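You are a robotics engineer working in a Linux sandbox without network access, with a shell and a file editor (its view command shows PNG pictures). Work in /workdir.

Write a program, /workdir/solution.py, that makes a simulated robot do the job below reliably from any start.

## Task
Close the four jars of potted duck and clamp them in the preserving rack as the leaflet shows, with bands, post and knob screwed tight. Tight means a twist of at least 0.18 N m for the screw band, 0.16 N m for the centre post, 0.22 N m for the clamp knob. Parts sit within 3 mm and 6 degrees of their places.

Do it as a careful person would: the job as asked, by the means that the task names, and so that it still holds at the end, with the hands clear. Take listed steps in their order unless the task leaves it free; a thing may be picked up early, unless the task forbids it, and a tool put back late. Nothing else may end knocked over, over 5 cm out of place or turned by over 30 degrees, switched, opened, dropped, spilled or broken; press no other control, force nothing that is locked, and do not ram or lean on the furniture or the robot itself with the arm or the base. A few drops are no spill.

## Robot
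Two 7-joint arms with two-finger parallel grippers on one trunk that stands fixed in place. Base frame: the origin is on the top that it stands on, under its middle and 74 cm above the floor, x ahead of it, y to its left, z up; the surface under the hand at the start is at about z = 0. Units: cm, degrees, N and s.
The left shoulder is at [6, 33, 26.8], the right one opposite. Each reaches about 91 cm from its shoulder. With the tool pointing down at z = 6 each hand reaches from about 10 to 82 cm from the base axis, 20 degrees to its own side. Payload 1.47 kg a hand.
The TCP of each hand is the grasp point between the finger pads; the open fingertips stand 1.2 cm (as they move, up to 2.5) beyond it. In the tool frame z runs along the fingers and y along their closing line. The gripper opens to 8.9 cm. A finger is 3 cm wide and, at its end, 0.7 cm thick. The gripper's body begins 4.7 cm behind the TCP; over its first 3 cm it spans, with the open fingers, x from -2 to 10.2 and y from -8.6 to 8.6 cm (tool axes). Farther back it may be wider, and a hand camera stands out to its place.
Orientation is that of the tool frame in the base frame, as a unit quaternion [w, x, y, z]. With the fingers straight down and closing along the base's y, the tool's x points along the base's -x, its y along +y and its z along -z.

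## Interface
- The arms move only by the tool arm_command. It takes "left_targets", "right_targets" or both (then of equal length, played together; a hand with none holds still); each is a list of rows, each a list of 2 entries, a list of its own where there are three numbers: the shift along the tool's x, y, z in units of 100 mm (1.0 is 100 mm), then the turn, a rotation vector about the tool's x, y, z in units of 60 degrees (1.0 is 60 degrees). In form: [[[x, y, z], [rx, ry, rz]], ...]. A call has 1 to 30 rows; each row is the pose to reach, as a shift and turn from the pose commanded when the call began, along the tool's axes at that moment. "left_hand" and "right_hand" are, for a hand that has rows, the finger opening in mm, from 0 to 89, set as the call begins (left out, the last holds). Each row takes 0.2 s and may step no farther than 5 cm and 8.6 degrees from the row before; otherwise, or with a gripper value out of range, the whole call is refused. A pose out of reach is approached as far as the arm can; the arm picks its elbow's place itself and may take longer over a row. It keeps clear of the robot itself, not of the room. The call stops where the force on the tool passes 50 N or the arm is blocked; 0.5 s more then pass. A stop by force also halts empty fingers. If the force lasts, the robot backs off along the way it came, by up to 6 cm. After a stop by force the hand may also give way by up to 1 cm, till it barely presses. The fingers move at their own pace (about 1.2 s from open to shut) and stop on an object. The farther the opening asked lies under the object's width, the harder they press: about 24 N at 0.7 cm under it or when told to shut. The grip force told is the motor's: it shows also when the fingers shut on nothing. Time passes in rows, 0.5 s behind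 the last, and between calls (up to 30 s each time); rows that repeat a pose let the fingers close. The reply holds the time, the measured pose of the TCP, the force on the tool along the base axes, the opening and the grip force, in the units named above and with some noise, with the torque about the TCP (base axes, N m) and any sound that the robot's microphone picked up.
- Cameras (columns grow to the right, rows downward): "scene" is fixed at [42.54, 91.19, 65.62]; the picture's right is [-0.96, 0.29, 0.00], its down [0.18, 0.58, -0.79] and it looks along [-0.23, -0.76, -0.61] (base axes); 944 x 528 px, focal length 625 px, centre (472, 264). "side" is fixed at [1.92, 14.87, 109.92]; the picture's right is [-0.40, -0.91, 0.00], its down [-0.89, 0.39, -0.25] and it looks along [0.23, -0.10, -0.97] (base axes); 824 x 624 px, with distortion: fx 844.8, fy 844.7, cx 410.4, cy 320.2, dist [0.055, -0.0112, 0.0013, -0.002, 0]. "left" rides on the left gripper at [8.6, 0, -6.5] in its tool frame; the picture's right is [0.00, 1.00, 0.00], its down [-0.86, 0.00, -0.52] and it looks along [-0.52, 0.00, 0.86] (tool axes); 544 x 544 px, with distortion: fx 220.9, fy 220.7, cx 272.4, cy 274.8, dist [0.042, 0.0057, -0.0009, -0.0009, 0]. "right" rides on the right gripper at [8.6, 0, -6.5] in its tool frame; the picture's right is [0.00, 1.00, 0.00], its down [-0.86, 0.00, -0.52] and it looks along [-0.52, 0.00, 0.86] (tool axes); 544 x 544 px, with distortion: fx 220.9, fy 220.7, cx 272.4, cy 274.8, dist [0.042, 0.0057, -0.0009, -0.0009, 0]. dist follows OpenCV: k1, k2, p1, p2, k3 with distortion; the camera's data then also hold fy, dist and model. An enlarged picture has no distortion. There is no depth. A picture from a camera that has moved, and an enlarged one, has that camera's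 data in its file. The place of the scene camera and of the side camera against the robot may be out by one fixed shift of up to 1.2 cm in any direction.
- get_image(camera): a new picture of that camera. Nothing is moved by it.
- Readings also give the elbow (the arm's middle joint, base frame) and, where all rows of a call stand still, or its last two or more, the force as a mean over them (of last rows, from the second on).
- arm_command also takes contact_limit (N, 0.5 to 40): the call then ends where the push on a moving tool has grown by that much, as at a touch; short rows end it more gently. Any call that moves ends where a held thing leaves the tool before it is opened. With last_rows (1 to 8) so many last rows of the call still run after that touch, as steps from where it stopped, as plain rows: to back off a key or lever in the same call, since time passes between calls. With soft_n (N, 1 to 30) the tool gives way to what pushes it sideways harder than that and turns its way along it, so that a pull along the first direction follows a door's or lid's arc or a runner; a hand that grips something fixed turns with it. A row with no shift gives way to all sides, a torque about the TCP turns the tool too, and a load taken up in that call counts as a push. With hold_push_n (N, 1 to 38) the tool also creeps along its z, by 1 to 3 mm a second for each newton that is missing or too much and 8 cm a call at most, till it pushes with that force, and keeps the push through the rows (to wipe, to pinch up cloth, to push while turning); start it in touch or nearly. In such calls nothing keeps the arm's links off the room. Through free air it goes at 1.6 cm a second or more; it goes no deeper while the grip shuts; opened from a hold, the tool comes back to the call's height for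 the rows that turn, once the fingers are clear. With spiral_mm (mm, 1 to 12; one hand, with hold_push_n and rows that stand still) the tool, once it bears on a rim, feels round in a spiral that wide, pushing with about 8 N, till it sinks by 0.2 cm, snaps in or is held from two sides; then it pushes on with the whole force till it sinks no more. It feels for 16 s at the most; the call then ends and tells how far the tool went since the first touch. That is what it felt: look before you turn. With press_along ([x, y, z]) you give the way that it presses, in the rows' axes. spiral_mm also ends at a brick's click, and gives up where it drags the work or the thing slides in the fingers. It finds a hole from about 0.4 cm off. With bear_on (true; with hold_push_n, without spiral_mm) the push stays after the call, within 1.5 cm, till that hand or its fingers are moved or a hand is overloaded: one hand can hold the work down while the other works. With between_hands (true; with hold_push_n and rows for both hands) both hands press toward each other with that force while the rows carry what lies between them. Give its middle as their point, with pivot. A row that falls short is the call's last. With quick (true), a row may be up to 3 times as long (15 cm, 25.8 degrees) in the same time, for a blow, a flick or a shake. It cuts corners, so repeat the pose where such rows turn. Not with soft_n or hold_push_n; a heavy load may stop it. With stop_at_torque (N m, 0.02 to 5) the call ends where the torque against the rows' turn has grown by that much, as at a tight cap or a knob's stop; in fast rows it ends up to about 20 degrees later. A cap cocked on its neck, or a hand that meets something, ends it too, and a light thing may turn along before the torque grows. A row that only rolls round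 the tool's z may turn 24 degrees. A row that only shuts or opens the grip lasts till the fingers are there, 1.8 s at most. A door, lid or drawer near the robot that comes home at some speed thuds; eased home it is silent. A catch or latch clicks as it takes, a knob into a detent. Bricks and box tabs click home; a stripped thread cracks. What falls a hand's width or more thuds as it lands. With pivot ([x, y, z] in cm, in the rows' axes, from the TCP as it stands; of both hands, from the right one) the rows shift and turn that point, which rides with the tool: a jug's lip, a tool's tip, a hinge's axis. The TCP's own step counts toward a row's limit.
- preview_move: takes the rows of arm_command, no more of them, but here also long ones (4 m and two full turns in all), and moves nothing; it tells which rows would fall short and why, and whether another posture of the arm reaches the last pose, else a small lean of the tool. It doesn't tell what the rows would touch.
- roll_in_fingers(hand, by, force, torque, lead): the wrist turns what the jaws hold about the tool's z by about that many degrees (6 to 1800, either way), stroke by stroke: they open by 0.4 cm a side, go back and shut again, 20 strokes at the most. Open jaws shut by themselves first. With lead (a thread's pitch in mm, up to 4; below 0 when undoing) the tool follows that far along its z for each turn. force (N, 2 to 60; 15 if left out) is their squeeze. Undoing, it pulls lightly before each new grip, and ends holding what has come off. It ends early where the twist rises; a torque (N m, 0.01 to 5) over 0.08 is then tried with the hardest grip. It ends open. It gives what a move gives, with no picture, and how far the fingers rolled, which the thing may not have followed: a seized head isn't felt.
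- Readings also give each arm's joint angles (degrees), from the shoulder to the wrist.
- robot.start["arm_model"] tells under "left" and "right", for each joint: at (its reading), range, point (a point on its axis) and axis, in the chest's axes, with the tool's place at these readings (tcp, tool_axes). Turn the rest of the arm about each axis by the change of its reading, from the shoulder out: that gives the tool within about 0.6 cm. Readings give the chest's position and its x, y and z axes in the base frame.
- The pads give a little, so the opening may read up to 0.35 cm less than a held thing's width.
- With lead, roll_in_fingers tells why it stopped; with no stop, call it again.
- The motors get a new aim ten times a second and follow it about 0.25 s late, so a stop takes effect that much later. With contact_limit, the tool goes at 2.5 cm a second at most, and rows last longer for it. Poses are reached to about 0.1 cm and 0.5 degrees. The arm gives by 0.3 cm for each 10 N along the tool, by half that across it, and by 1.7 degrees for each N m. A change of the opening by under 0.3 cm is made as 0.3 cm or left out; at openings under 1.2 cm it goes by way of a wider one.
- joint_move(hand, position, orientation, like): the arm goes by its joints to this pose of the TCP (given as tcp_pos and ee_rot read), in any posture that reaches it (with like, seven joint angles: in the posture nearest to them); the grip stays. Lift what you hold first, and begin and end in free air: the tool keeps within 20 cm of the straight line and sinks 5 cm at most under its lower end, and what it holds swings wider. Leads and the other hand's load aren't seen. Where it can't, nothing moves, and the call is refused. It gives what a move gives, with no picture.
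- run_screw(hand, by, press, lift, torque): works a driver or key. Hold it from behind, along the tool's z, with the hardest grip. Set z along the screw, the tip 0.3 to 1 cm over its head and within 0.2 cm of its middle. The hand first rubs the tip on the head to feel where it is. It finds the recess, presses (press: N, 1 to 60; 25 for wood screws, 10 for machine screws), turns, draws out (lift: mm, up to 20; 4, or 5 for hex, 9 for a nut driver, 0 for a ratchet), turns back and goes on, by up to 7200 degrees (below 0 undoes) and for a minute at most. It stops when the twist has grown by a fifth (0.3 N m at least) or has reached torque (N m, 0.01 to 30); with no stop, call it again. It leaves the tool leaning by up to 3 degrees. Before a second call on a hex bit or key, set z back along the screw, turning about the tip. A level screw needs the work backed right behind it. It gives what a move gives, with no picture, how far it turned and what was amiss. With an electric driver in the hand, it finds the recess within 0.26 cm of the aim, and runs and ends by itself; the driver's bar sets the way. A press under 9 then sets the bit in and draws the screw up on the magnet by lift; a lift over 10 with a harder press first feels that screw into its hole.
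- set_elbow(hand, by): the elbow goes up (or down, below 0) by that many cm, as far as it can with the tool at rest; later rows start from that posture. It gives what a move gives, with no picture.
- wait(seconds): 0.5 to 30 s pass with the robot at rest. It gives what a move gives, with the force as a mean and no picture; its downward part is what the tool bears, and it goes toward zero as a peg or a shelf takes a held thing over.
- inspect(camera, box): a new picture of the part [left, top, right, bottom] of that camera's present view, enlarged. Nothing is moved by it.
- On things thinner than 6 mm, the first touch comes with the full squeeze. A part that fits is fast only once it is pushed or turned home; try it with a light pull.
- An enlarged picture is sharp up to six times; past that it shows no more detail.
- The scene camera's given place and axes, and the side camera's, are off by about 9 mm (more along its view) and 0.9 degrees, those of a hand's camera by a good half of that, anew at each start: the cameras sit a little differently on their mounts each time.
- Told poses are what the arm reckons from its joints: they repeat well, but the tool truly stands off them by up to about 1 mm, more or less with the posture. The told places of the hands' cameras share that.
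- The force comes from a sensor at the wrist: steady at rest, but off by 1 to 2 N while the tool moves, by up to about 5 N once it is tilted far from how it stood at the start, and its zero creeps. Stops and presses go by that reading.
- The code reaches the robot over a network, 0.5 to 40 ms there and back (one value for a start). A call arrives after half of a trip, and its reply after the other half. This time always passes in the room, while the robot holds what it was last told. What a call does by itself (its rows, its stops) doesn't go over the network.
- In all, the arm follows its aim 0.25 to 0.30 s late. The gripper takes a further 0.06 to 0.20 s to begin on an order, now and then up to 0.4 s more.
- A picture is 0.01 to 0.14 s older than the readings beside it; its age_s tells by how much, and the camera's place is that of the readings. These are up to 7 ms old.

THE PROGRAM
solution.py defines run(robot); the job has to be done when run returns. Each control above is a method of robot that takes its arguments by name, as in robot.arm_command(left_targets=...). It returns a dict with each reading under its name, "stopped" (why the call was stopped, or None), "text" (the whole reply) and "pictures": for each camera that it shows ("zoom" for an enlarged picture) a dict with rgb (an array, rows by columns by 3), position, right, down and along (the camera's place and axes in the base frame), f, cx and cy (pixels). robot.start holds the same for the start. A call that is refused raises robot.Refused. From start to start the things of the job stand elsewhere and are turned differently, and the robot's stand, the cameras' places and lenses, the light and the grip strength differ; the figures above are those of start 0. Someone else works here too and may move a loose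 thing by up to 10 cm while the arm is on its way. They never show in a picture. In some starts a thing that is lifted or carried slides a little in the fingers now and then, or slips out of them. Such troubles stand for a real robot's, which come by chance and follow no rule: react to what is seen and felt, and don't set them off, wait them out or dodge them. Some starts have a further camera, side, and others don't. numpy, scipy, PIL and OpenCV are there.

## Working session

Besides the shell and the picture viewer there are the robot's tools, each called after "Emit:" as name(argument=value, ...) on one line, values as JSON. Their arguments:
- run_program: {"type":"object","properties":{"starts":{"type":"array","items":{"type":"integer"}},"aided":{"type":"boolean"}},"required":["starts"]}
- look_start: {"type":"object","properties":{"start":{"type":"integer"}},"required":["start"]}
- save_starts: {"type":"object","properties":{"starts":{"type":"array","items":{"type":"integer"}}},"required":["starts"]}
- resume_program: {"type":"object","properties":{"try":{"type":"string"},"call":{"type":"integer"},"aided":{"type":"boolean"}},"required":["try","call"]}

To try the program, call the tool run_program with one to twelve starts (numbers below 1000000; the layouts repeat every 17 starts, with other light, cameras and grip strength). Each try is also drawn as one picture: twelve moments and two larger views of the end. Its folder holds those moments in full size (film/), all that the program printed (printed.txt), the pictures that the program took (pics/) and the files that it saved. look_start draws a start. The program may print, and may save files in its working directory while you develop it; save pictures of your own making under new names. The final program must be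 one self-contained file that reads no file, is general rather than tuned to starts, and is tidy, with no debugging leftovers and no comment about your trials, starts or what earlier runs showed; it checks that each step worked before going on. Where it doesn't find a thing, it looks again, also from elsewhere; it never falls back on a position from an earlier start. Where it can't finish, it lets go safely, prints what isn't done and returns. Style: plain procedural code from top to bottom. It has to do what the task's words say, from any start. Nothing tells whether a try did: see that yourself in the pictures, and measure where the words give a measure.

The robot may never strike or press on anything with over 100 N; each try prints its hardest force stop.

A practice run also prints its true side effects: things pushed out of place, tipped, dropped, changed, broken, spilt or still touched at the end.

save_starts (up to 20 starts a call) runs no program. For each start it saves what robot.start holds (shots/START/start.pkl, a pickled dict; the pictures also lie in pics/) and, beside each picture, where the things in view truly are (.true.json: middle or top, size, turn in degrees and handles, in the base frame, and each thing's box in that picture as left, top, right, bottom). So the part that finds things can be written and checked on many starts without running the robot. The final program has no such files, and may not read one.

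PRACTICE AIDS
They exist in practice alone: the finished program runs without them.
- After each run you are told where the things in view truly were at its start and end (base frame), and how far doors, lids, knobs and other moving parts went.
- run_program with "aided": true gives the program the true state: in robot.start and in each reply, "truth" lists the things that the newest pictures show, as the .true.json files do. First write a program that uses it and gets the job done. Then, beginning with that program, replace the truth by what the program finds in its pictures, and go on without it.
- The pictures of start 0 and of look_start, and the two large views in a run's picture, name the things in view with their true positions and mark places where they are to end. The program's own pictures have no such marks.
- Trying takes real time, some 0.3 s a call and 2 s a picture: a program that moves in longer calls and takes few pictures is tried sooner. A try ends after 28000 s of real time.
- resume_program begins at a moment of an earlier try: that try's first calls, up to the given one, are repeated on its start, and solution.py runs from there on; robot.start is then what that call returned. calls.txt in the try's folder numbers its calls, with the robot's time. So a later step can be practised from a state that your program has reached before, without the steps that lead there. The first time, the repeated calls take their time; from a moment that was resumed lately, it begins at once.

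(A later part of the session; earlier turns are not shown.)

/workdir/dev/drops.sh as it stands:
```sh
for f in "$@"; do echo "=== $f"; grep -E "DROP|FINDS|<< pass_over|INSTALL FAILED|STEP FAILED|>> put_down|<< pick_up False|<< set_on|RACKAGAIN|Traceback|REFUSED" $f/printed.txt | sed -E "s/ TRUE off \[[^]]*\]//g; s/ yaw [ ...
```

```bash
cd /workdir; for f in runs/027_start1 runs/027_start6; do echo "=== $f"; grep -E "DROP|FINDS|<< pass_over|INSTALL FAILED|>> put_down|pick_up|TRUTH after|Traceback|REFUSED|blocked|left the tool" $f/printed.txt | grep -v "TRUTH p" | sed -E "s/ yaw [-0-9.]+//g; s/ +/ /g; s/\(.(band|lid|knob)., /(/g" | cut -c1-210; done
```

```text
=== runs/027_start1
[ 141] >> pick_up left band [ 39.82 -13.57 0.85] lean 0.2 pitch 0
[ 182] << pick_up True
[ 202] DROP band [19.92 6.32 7.5 ]
[ 202] TRUTH after drop [([39.8, -24.0, 1.8], -152.0, 18), ([33.7, -4.1, 2.0], 90.0, 0), ([6.6, 23.5, 2.6], 138.0, 90), ([50.3, -24.1, 1.6], 163.0, 13)]
[ 203] FINDS left band ['[62.36 67.49 2.28] lean 37 0.74 TRUE off [-55.76 -43.99 0.32] tilt 90', '[65.93 66.3 2.4 ] lean 37 0.76 TRUE off [-59.33 -42.8 0.2 ] tilt 90', '[66.58 70.24 1.49] lean 38 0.77 TRUE off 
[ 203] INSTALL FAILED no plan
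[ 203] >> pick_up left knob [ 47.9 -14.41 0.57] lean 0.1 pitch 0
[ 249] << pick_up True
[ 267] DROP knob [ 19.94 -14.37 7.5 ]
[ 267] TRUTH after drop [([-2.6, 29.1, 1.8], 115.0, 90)]
[ 269] FINDS left knob []
[ 277] FINDS left knob []
[ 293] FINDS left knob []
[ 309] FINDS right knob []
[ 323] FINDS right knob ['[-2.85 29.22 2.01] lean 90 0.75 TRUE off [ 0.25 -0.12 -0.21] tilt 90', '[ 5.42 24.06 2.54] lean 92 0.66 TRUE off [-8.02 5.04 -0.74] tilt 90']
[ 323] >> pick_up left knob [-1.91 29.68 2.01] lean 89.6 pitch 20
[ 366] << pick_up True
[ 366] >> put_down left
[ 368] REFUSED joint_move {'hand': 'left', 'position': [7.3, 28.8, 15.2], 'orientation': [-0.053728065393042944, 0.1790835966584471, 0.8337549470397013, 0.5195142430038088], 'like': [-13.8, 68.1, 98.9, 157.8, -
[ 371] REFUSED joint_move {'hand': 'left', 'position': [15.3, 26.8, 15.2], 'orientation': [0.2899530642264153, -0.12314565978982604, 0.9028820732061588, 0.29251722838764393], 'like': [99.6, -43.0, -3.9, 171.0, 
[ 373] REFUSED joint_move {'hand': 'left', 'position': [7.2, 30.7, 15.2], 'orientation': [-0.10199990058070699, 0.24995324433982638, 0.8199342281927049, 0.5048041772445573], 'like': [-19.5, 69.1, 101.9, 161.8, 
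[ 376] REFUSED joint_move {'hand': 'left', 'position': [7.2, 24.7, 15.2], 'orientation': [0.12992392197572467, 0.015122329856378736, 0.8994751403597444, 0.41693592015198067], 'like': [83.5, -24.8, 17.4, 159.9, 
[ 378] REFUSED joint_move {'hand': 'left', 'position': [7.2, 22.7, 15.2], 'orientation': [0.13513287937057047, 0.08245939946853131, 0.8973950785022144, 0.4118514603984215], 'like': [85.1, -21.3, 18.4, 157.0, -4
[ 381] REFUSED joint_move {'hand': 'left', 'position': [9.3, 28.9, 15.2], 'orientation': [0.07616367771365963, -0.10298861854404773, 0.8935037178641181, 0.4303992853276092], 'like': [70.6, -33.7, 15.5, 166.1, -
[ 384] REFUSED joint_move {'hand': 'left', 'position': [9.3, 26.8, 15.2], 'orientation': [0.08886434048895933, -0.03926560372056926, 0.8994272683861778, 0.426136046629829], 'like': [73.0, -29.6, 17.7, 163.2, -3
[ 386] REFUSED joint_move {'hand': 'left', 'position': [9.3, 24.8, 15.2], 'orientation': [0.1102919689250181, -0.04115555804903235, 0.9007489215051843, 0.41808286503941167], 'like': [77.2, -25.1, 15.0, 160.1, -
[ 389] REFUSED joint_move {'hand': 'left', 'position': [7.2, 20.7, 15.2], 'orientation': [0.13629041373803638, 0.08556681835192949, 0.8988853806062798, 0.40756387873871563], 'like': [88.7, -17.2, 14.0, 153.7, -
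[ 391] REFUSED joint_move {'hand': 'left', 'position': [15.1, 37.2, 15.2], 'orientation': [0.17099704215448885, -0.565625821273423, 0.7364705989372612, 0.3293000133376453], 'like': [52.5, -60.1, -4.9, 176.1, -2
[ 394] REFUSED joint_move {'hand': 'left', 'position': [9.3, 22.8, 15.2], 'orientation': [0.12666052264071945, -0.10790360478845296, 0.9002585820891789, 0.40230387700445847], 'like': [79.9, -21.6, 10.7, 156.9, 
[ 396] REFUSED joint_move {'hand': 'left', 'position': [11.3, 28.8, 15.2], 'orientation': [0.049840409141551745, -0.09459181867933651, 0.8974421985164801, 0.427978763231828], 'like': [65.4, -33.2, 13.4, 165.7, 
[ 399] REFUSED joint_move {'hand': 'left', 'position': [6.8, 39.1, 15.2], 'orientation': [0.17044932374347466, 0.7015832035509889, -0.5759548934244318, -0.3834110030645641], 'like': [-17.9, -51.3, 18.3, 174.3, 
[ 402] REFUSED joint_move {'hand': 'left', 'position': [7.3, 18.8, 15.2], 'orientation': [0.13096900156810318, -0.040956242376380805, 0.9073728337851553, 0.3972961708188973], 'like': [85.2, -13.7, 11.5, 149.9, 
[ 404] REFUSED joint_move {'hand': 'left', 'position': [11.3, 30.9, 15.2], 'orientation': [0.03167496302882684, -0.1552084971917158, 0.8888123827136841, 0.4300227522485703], 'like': [58.5, -37.7, 14.3, 168.3, -
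[ 407] REFUSED joint_move {'hand': 'left', 'position': [9.3, 20.8, 15.2], 'orientation': [0.12040574015578974, -0.10380182730964888, 0.9026738972022256, 0.3998843253923069], 'like': [74.9, -18.0, 15.2, 153.5, -
[ 409] REFUSED joint_move {'hand': 'left', 'position': [9.2, 37.2, 15.2], 'orientation': [-0.0185943795687867, -0.3915913726692785, 0.8156971121711803, 0.4253806143855628], 'like': [40.6, -54.5, 8.3, 176.2, -8.
[ 412] REFUSED joint_move {'hand': 'left', 'position': [9.0, 18.7, 15.2], 'orientation': [0.10769442644453735, 0.217938092623822, 0.8825067879354687, 0.40259988517645445], 'like': [85.9, -16.7, 15.2, 152.5, -10
[ 414] REFUSED joint_move {'hand': 'left', 'position': [19.0, 36.7, 15.2], 'orientation': [0.1433673818000016, 0.17592187935846948, 0.8765652800857662, 0.42441794960505524], 'like': [-50.1, 95.0, 125.9, 176.7, 
[ 417] REFUSED joint_move {'hand': 'left', 'position': [13.3, 31.0, 15.2], 'orientation': [0.03976423218530481, -0.27845854194761743, 0.86355495029415, 0.4185122388623636], 'like': [55.0, -35.3, 6.7, 166.7, -10
[ 420] REFUSED joint_move {'hand': 'left', 'position': [13.3, 32.8, 15.3], 'orientation': [-0.0009424366084120818, -0.02002225202142541, 0.9074178375586642, 0.4197512231281612], 'like': [57.1, -44.8, 13.1, 171.
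[ 422] REFUSED joint_move {'hand': 'left', 'position': [9.2, 16.7, 15.2], 'orientation': [0.11423535731078016, 0.09210875618421523, 0.9021020991361537, 0.40580544957950027], 'like': [81.7, -10.5, 14.6, 147.1, -
[ 425] REFUSED joint_move {'hand': 'left', 'position': [13.3, 34.8, 15.2], 'orientation': [-0.01605361655807386, -0.01777758422013455, 0.909416880533727, 0.41519534714999784], 'like': [55.0, -51.3, 11.6, 174.7,
[ 427] REFUSED joint_move {'hand': 'left', 'position': [14.9, 43.2, 15.2], 'orientation': [-0.06451195336540197, -0.5964223843520895, 0.6951020082399179, 0.3961713587042631], 'like': [5.0, -38.4, -1.1, 168.3, -
[ 430] REFUSED joint_move {'hand': 'left', 'position': [11.2, 18.7, 15.2], 'orientation': [0.09602880013563998, 0.09516718892447254, 0.9019687356019257, 0.41009032626164976], 'like': [79.6, -14.4, 12.2, 150.9, 
[ 433] REFUSED joint_move {'hand': 'left', 'position': [15.3, 31.0, 15.3], 'orientation': [0.017022760165991174, -0.2720378969289312, 0.8664297737263305, 0.41833605566739646], 'like': [47.6, -32.0, 7.8, 164.7, 
[ 436] REFUSED joint_move {'hand': 'left', 'position': [9.2, 14.7, 15.2], 'orientation': [0.12815156683732465, 0.08872069753632965, 0.9014205601895845, 0.4039143317750702], 'like': [91.9, -6.4, 5.1, 143.3, -12.
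[ 438] REFUSED joint_move {'hand': 'left', 'position': [11.2, 16.7, 15.3], 'orientation': [0.09290411862880647, 0.09599015947256587, 0.9029733761253352, 0.4084039618258495], 'like': [77.9, -10.7, 13.5, 147.1, -
[ 441] REFUSED joint_move {'hand': 'left', 'position': [15.3, 33.0, 15.2], 'orientation': [-0.0031108409943786993, -0.20653591110336095, 0.8821858797408962, 0.42318000151093305], 'like': [47.8, -36.1, 6.4, 167.
[ 444] REFUSED joint_move {'hand': 'left', 'position': [15.1, 45.2, 15.2], 'orientation': [-0.11721033536967278, -0.4269670575590004, 0.8005057162324354, 0.40392012492711216], 'like': [5.7, -38.8, -2.4, 169.8, 
[ 446] REFUSED joint_move {'hand': 'left', 'position': [15.3, 34.9, 15.2], 'orientation': [-0.010066470795032156, -0.14214502100408202, 0.8944907141714775, 0.42376859420028035], 'like': [50.0, -42.1, 4.0, 171.2
[ 449] REFUSED joint_move {'hand': 'left', 'position': [15.3, 36.8, 15.2], 'orientation': [-0.03385234195929704, -0.013346309032411437, 0.913024796246589, 0.4062777577199578], 'like': [48.2, -54.2, 7.2, 176.0, 
[ 452] REFUSED joint_move {'hand': 'left', 'position': [11.0, 14.7, 15.3], 'orientation': [0.08148431387853139, 0.22466508634357438, 0.8861894515711389, 0.3969309278628], 'like': [80.2, -10.0, 14.4, 145.7, -14.
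[ 454] REFUSED joint_move {'hand': 'left', 'position': [9.0, 45.2, 15.3], 'orientation': [-0.09231894559772194, -0.5906567357607512, 0.7010632892483654, 0.3887313947347727], 'like': [4.0, -58.2, -7.4, 176.9, -3
[ 457] REFUSED joint_move {'hand': 'left', 'position': [13.2, 16.7, 15.2], 'orientation': [0.0850448737680298, 0.03265082930154095, 0.9070923842636128, 0.4109558360732401], 'like': [75.6, -9.4, 9.8, 146.1, -12.
[ 460] REFUSED joint_move {'hand': 'left', 'position': [17.3, 31.0, 15.2], 'orientation': [0.0037250765194837333, -0.2071257922783577, 0.883620005586425, 0.41988178777536045], 'like': [48.1, -29.3, 5.2, 163.2, 
[ 462] REFUSED joint_move {'hand': 'left', 'position': [17.3, 32.9, 15.3], 'orientation': [-0.0007674862830882092, -0.14335578912227212, 0.8945358334605373, 0.4233841888226313], 'like': [49.0, -34.3, 4.3, 166.8
[ 465] REFUSED joint_move {'hand': 'left', 'position': [17.3, 35.0, 15.2], 'orientation': [-0.03367179689040259, -0.20103248431080212, 0.8858838839448455, 0.4167276022929056], 'like': [37.6, -36.1, 6.4, 167.6, 
[ 468] REFUSED joint_move {'hand': 'left', 'position': [11.2, 12.7, 15.2], 'orientation': [0.09763424516382452, 0.09135018307918964, 0.9029185215464223, 0.40848603607848266], 'like': [64.7, -3.2, 26.8, 139.2, -
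[ 470] REFUSED joint_move {'hand': 'left', 'position': [13.2, 14.7, 15.3], 'orientation': [0.07618090166430311, 0.033884289979716674, 0.9091234829011499, 0.4080965791964775], 'like': [80.0, -5.9, 5.2, 142.2, -1
[ 473] REFUSED joint_move {'hand': 'left', 'position': [17.3, 37.0, 15.2], 'orientation': [-0.048622241527089875, -0.19858963519882583, 0.8872366190075622, 0.41353260610562337], 'like': [33.9, -39.4, 4.9, 169.6
[ 475] REFUSED joint_move {'hand': 'left', 'position': [30.0, 10.7, 38.0], 'orientation': [0.10852664890095305, 0.023443928141233562, 0.9080042699865268, 0.4039809332108043], 'like': [67.1, -4.0, 0.5, 103.8, -3
[ 478] REFUSED joint_move {'hand': 'left', 'position': [15.2, 16.7, 15.3], 'orientation': [0.0603083752463829, 0.037120701582885086, 0.9093983973784945, 0.40985303248184163], 'like': [73.8, -8.9, 6.7, 145.4, -1
[ 480] REFUSED joint_move {'hand': 'left', 'position': [17.3, 38.8, 15.2], 'orientation': [-0.05358371601719949, -0.009969166609362019, 0.917069388987792, 0.3949849831024728], 'like': [40.2, -54.6, 2.5, 176.2, 
[ 483] REFUSED joint_move {'hand': 'left', 'position': [30.0, 8.7, 38.0], 'orientation': [0.10868953009968185, 0.023372533549977238, 0.9107846550669212, 0.3976325223328634], 'like': [21.4, -1.3, 46.4, 100.1, -3
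[ 490] REFUSED joint_move {'hand': 'left', 'position': [12.2, 2.4, 20.2], 'orientation': [0.09027740645888843, 0.03948814961651885, 0.9333412545803766, 0.3452025179821963], 'like': [120.4, 5.3, -32.7, 118.6, -1
[ 493] REFUSED joint_move {'hand': 'left', 'position': [30.0, 0.5, 38.0], 'orientation': [0.1074758003448275, 0.04003269142163613, 0.9325348845140006, 0.34238140300290615], 'like': [105.8, 12.4, -40.6, 85.0, -2
[ 495] REFUSED joint_move {'hand': 'left', 'position': [30.0, -1.4, 38.0], 'orientation': [0.1022803308195709, -0.1519260284003278, 0.9326302536196898, 0.3108987389090136], 'like': [100.3, 20.3, -42.7, 74.5, -1
[ 498] REFUSED joint_move {'hand': 'left', 'position': [30.0, 0.5, 38.0], 'orientation': [0.10627760822195462, 0.038867284437973604, 0.9331523706894268, 0.34120530076149275], 'like': [106.0, 12.4, -41.0, 84.9, 
[ 501] REFUSED joint_move {'hand': 'left', 'position': [30.0, -1.5, 38.0], 'orientation': [0.11743955302132301, -0.027150694711603283, 0.9365324607793993, 0.3292077475839719], 'like': [102.1, 17.3, -39.1, 78.7,
[ 503] REFUSED joint_move {'hand': 'left', 'position': [30.0, 0.5, 38.0], 'orientation': [0.10866964183626804, 0.04067792324722641, 0.9321184352270278, 0.34306185770701375], 'like': [105.9, 12.4, -40.6, 85.1, -
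[ 506] REFUSED joint_move {'hand': 'left', 'position': [30.0, 36.9, 38.0], 'orientation': [-0.0769120355582724, -0.43473554799824127, 0.8282576355876071, 0.3450780073893126], 'like': [50.4, -23.8, -26.3, 115.3,
[ 508] REFUSED joint_move {'hand': 'left', 'position': [30.0, -3.3, 38.0], 'orientation': [0.10024803196335155, -0.2726631296334664, 0.9163837553816078, 0.2754014573284969], 'like': [94.5, 23.2, -39.7, 68.3, -7
[ 510] REFUSED joint_move {'hand': 'left', 'position': [30.0, -1.5, 38.0], 'orientation': [0.11964653554695774, -0.025829762115800174, 0.9355106754931941, 0.3314171177819871], 'like': [102.0, 17.3, -38.8, 78.8,
[ 513] REFUSED joint_move {'hand': 'left', 'position': [30.0, -3.5, 38.0], 'orientation': [0.12651197273704526, -0.09273822293061187, 0.9364565113645938, 0.31375714347996536], 'like': [99.2, 22.1, -38.7, 72.2, 
[ 515] REFUSED joint_move {'hand': 'left', 'position': [30.0, 0.5, 38.0], 'orientation': [0.11063994316982338, -0.022124659976574194, 0.933431284534265, 0.34055152245880654], 'like': [103.0, 13.9, -39.2, 82.9, 
[ 518] REFUSED joint_move {'hand': 'left', 'position': [30.0, -5.1, 38.0], 'orientation': [0.10896283178739603, -0.4396096208054482, 0.8679306447790398, 0.20387956846531222], 'like': [92.3, 20.9, -37.5, 68.8, -
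[ 520] REFUSED joint_move {'hand': 'left', 'position': [30.0, -5.0, 38.0], 'orientation': [0.15115349979132123, -0.6036815028323371, 0.7749841557125594, 0.11009460038266027], 'like': [101.2, 11.9, -41.4, 80.2, 
[ 523] REFUSED joint_move {'hand': 'left', 'position': [30.0, -5.5, 38.0], 'orientation': [0.1550054558174114, -0.09045402727272475, 0.9353125217805432, 0.30492927740297815], 'like': [101.3, 25.2, -41.0, 69.4, 
[ 547] TRUTH after drop and put down [([-0.9, 12.5, 1.9], 145.0, 90)]
[ 547] >> pick_up left band [33.54 -4.02 0.54] lean 0.3 pitch 0
[ 551] joint l [10.98, 18.49, 24.4] q [146, 27, -20, 145, -30, 124, -160] gap 5.0 F [-2.2, 0.7, 1.0] Tz -0.23 DIFF 80 STOP stopped (left hand): the arm was blocked (arm near the robot's body); the commanded pos
[ 551] << pick_up False
[ 551] >> pick_up left knob [-0.2 13.87 2.23] lean 77.5 pitch 72
[ 567] << pick_up False
[ 567] >> pick_up right band [33.54 -4.02 0.54] lean 0.3 pitch 0
[ 597] << pick_up True
[ 603] REFUSED joint_move {'hand': 'right', 'position': [29.7, -8.2, 22.0], 'orientation': [-0.3194246347097613, 0.6530020710666852, 0.35475699685340434, 0.587965705723309], 'like': [-103.7, 76.5, 98.1, 175.4, 
[ 629] DROP band [29.66 -8.18 7.5 ]
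[ 629] TRUTH after drop [([39.8, -24.0, 1.8], -152.0, 18), ([32.2, 0.9, 2.0], -7.0, 0), ([6.6, 23.5, 2.6], 138.0, 90), ([50.3, -24.1, 1.6], 163.0, 13)]
[ 630] FINDS right band []
[ 662] FINDS left band ['[32.02 0.99 1.46] lean 0 0.92 TRUE off [ 0.18 -0.09 0.54] tilt 0', '[31.44 15.74 2.45] lean 2 0.70 TRUE off [ 0.76 -14.84 -0.45] tilt 0', '[ 6.59 23.67 2.92] lean 90 0.81 TRUE off [ 0.0
[ 662] >> pick_up left band [32.02 1. 0.41] lean 0.2 pitch 0
[ 708] << pick_up True
[ 708] >> put_down left
[ 726] TRUTH after drop and put down [([39.8, -24.0, 1.8], -152.0, 18), ([32.1, 1.0, 2.0], -141.0, 0), ([6.6, 23.5, 2.6], 138.0, 90), ([50.3, -24.1, 1.6], 163.0, 13)]
=== runs/027_start6
[ 141] >> pick_up left band [33.16 -6.2 0.39] lean 0.9 pitch 0
[ 184] << pick_up True
[ 204] DROP band [33.25 54.04 7.5 ]
[ 204] TRUTH after drop []
[ 205] FINDS left band ['[ 33.39 -33.28 0.72] lean 176 0.80 ']
[ 205] >> pick_up right band [ 33.37 -33.21 1.77] lean 175.9 pitch 180
[ 239] << pick_up False
[ 241] FINDS right band []
[ 256] FINDS left band ['[33.21 57.13 1.31] lean 180 0.95 ', '[33.16 56.92 1.49] lean 34 0.68 ', '[37.3 14.89 2.4 ] lean 2 0.67 ', '[29.82 6.14 2.34] lean 3 0.68 ']
[ 256] >> pick_up left band [33.21 57.13 2.36] lean 179.9 pitch 180
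[ 303] << pick_up True
[ 326] << pass_over True
[ 326] >> put_down right
[ 350] TRUTH after drop and put down [([25.1, 21.6, 1.1], -128.0, 0), ([33.2, -13.8, 2.0], 90.0, 0), ([48.6, -33.4, 1.7], -5.0, 17), ([33.2, -29.4, 2.0], 90.0, 0)]
[ 350] >> pick_up right knob [ 40.48 -29.24 0.65] lean 0.8 pitch 0
[ 374] << pick_up True
[ 393] DROP knob [ 40.48 -33.13 7.5 ]
[ 393] TRUTH after drop [([38.2, -23.3, 2.0], -40.0, 180)]
[ 394] FINDS right knob ['[27.11 26.86 4.39] lean 86 0.65 TRUE off [ 11.09 -50.16 -2.39] tilt 180']
[ 415] FINDS left knob ['[ 38.18 -23.52 1.58] lean 179 0.90 TRUE off [0.02 0.22 0.42] tilt 180', '[ 38.17 -23.5 0.94] lean 0 0.79 TRUE off [0.03 0.2 1.06] tilt 180']
[ 415] >> pick_up left knob [ 38.17 -23.51 2.63] lean 179.4 pitch 180
[ 455] << pick_up True
[ 477] << pass_over True
[ 477] >> put_down right
[ 499] TRUTH after drop and put down [([38.3, -23.1, 2.0], 177.0, 0)]
[ 499] >> pick_up left band [ 33.17 -13.95 0.57] lean 0.4 pitch 0
[ 525] << pick_up True
[ 543] DROP band [21.28 2.22 7.5 ]
[ 543] TRUTH after drop [([25.1, 21.6, 1.1], -128.0, 0), ([21.3, 2.4, 1.1], 108.0, 180), ([48.6, -33.4, 1.7], -5.0, 17), ([33.2, -29.4, 2.0], 90.0, 0)]
[ 544] FINDS left band []
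[ 558] FINDS left band ['[21.32 2.51 1.15] lean 180 0.94 TRUE off [-0.02 -0.11 -0.05] tilt 180', '[21.31 2.42 1.05] lean 28 0.77 TRUE off [-0.01 -0.02 0.05] tilt 180']
[ 558] >> pick_up right band [21.33 2.51 2.2 ] lean 179.7 pitch 180
[ 611] << pick_up True
[ 633] << pass_over True
[ 633] >> put_down left
[ 658] TRUTH after drop and put down [([25.1, 21.6, 1.1], -128.0, 0), ([21.4, 2.3, 1.1], 57.0, 0), ([48.6, -33.4, 1.7], -5.0, 17), ([33.2, -29.4, 2.0], 90.0, 0)]
[ 658] >> pick_up left knob [ 38.34 -23.27 0.87] lean 0.3 pitch 0
[ 683] << pick_up True
[ 702] DROP knob [ 34.38 -23.08 7.5 ]
[ 702] TRUTH after drop [([32.6, -22.2, 2.0], -40.0, 180)]
[ 703] FINDS left knob []
[ 712] FINDS left knob ['[ 32.59 -22.81 1.04] lean 178 0.87 TRUE off [0.01 0.61 0.96] tilt 180', '[ 32.56 -22.52 0.76] lean 1 0.78 TRUE off [0.04 0.32 1.24] tilt 180', '[ 32.55 -22.34 1.68] lean 178 0.83 TRUE o
[ 712] >> pick_up left knob [ 32.6 -22.77 2.09] lean 177.9 pitch 180
[ 747] << pick_up True
[ 769] << pass_over True
[ 769] >> put_down right
[ 792] TRUTH after drop and put down [([32.8, -22.2, 2.0], 114.0, 0)]
[ 792] >> pick_up left band [ 33.14 -29.44 0.77] lean 0.5 pitch 0
[ 821] << pick_up True
[ 823] REFUSED joint_move {'hand': 'left', 'position': [37.2, -31.4, 25.0], 'orientation': [-0.18075975094655122, -0.5369314298160723, -0.4713817818438265, 0.6758918314783424], 'like': [33.4, 46.6, 18.4, 80.5, 
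[ 832] REFUSED joint_move {'hand': 'left', 'position': [41.3, -33.4, 22.0], 'orientation': [0.3739050122036215, 0.6162956967644752, -0.41526358591070406, 0.5549151378500886], 'like': [22.0, 44.4, 46.6, 95.7, 17
[ 856] DROP band [ 41.3 -33.4 7.5]
[ 856] TRUTH after drop [([25.1, 21.6, 1.1], -128.0, 0), ([21.4, 2.3, 1.1], 57.0, 0), ([48.6, -33.4, 1.7], -5.0, 17), ([40.7, -33.2, 2.0], -13.0, 157)]
[ 857] FINDS left band []
[ 867] FINDS left band ['[29.8 5.99 1.95] lean 4 0.67 TRUE off [-8.4 -3.69 -0.85] tilt 0']
[ 895] FINDS left band []
[ 918] FINDS right band ['[ 40.68 -33.29 2.19] lean 25 0.68 TRUE off [ 0.02 0.09 -0.19] tilt 157', '[ 40.68 -33.3 2.11] lean 157 0.87 TRUE off [ 0.02 0.1 -0.11] tilt 157']
[ 918] >> pick_up right band [ 40.68 -33.71 3.08] lean 156.9 pitch 180
[ 967] << pick_up True
[ 991] << pass_over True
[ 991] >> put_down left
[1013] TRUTH after drop and put down [([25.1, 21.6, 1.1], -128.0, 0), ([21.4, 2.3, 1.1], 57.0, 0), ([48.6, -33.4, 1.7], -5.0, 17), ([40.5, -25.7, 2.0], 58.0, 0)]
```

```bash
cd /workdir; ls; ls dev; wc -l dev/main.py dev/main_024.py; cat build.sh
```

```text
build.sh
dev
montage.py
pics
runs
shots
solution.py
start0
v
base.py
cal0.py
cal1.py
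drops.sh
k2.py
kin.py
kin2.py
kin3.py
lying.pk
m_left0.npy
main.py
main_017.py
main_020.py
main_021.py
main_024.py
main_025.py
main_026.py
main_v1.py
meas.py
mounts.pkl
see.py
slides.py
summ.py
t_cal.py
t_edge.py
t_fall.py
t_fall2.py
t_fit.py
t_geo.py
t_lid.py
t_near.py
t_plan.py
t_ref.py
t_ref2.py
t_refuse.py
t_ring.py
t_side.py
t_stray.py
t_sur.py
t_sur2.py
t_tight.py
t_und.py
t_und2.py
trace.py
x1.py
x2.py
x3.py
x4.py
  1367 dev/main.py
  1193 dev/main_024.py
  2560 total
#!/bin/sh
cd /workdir && cat dev/main.py dev/trace.py > solution.py && python3 -c "import ast;ast.parse(open('solution.py').read())" && echo built
```

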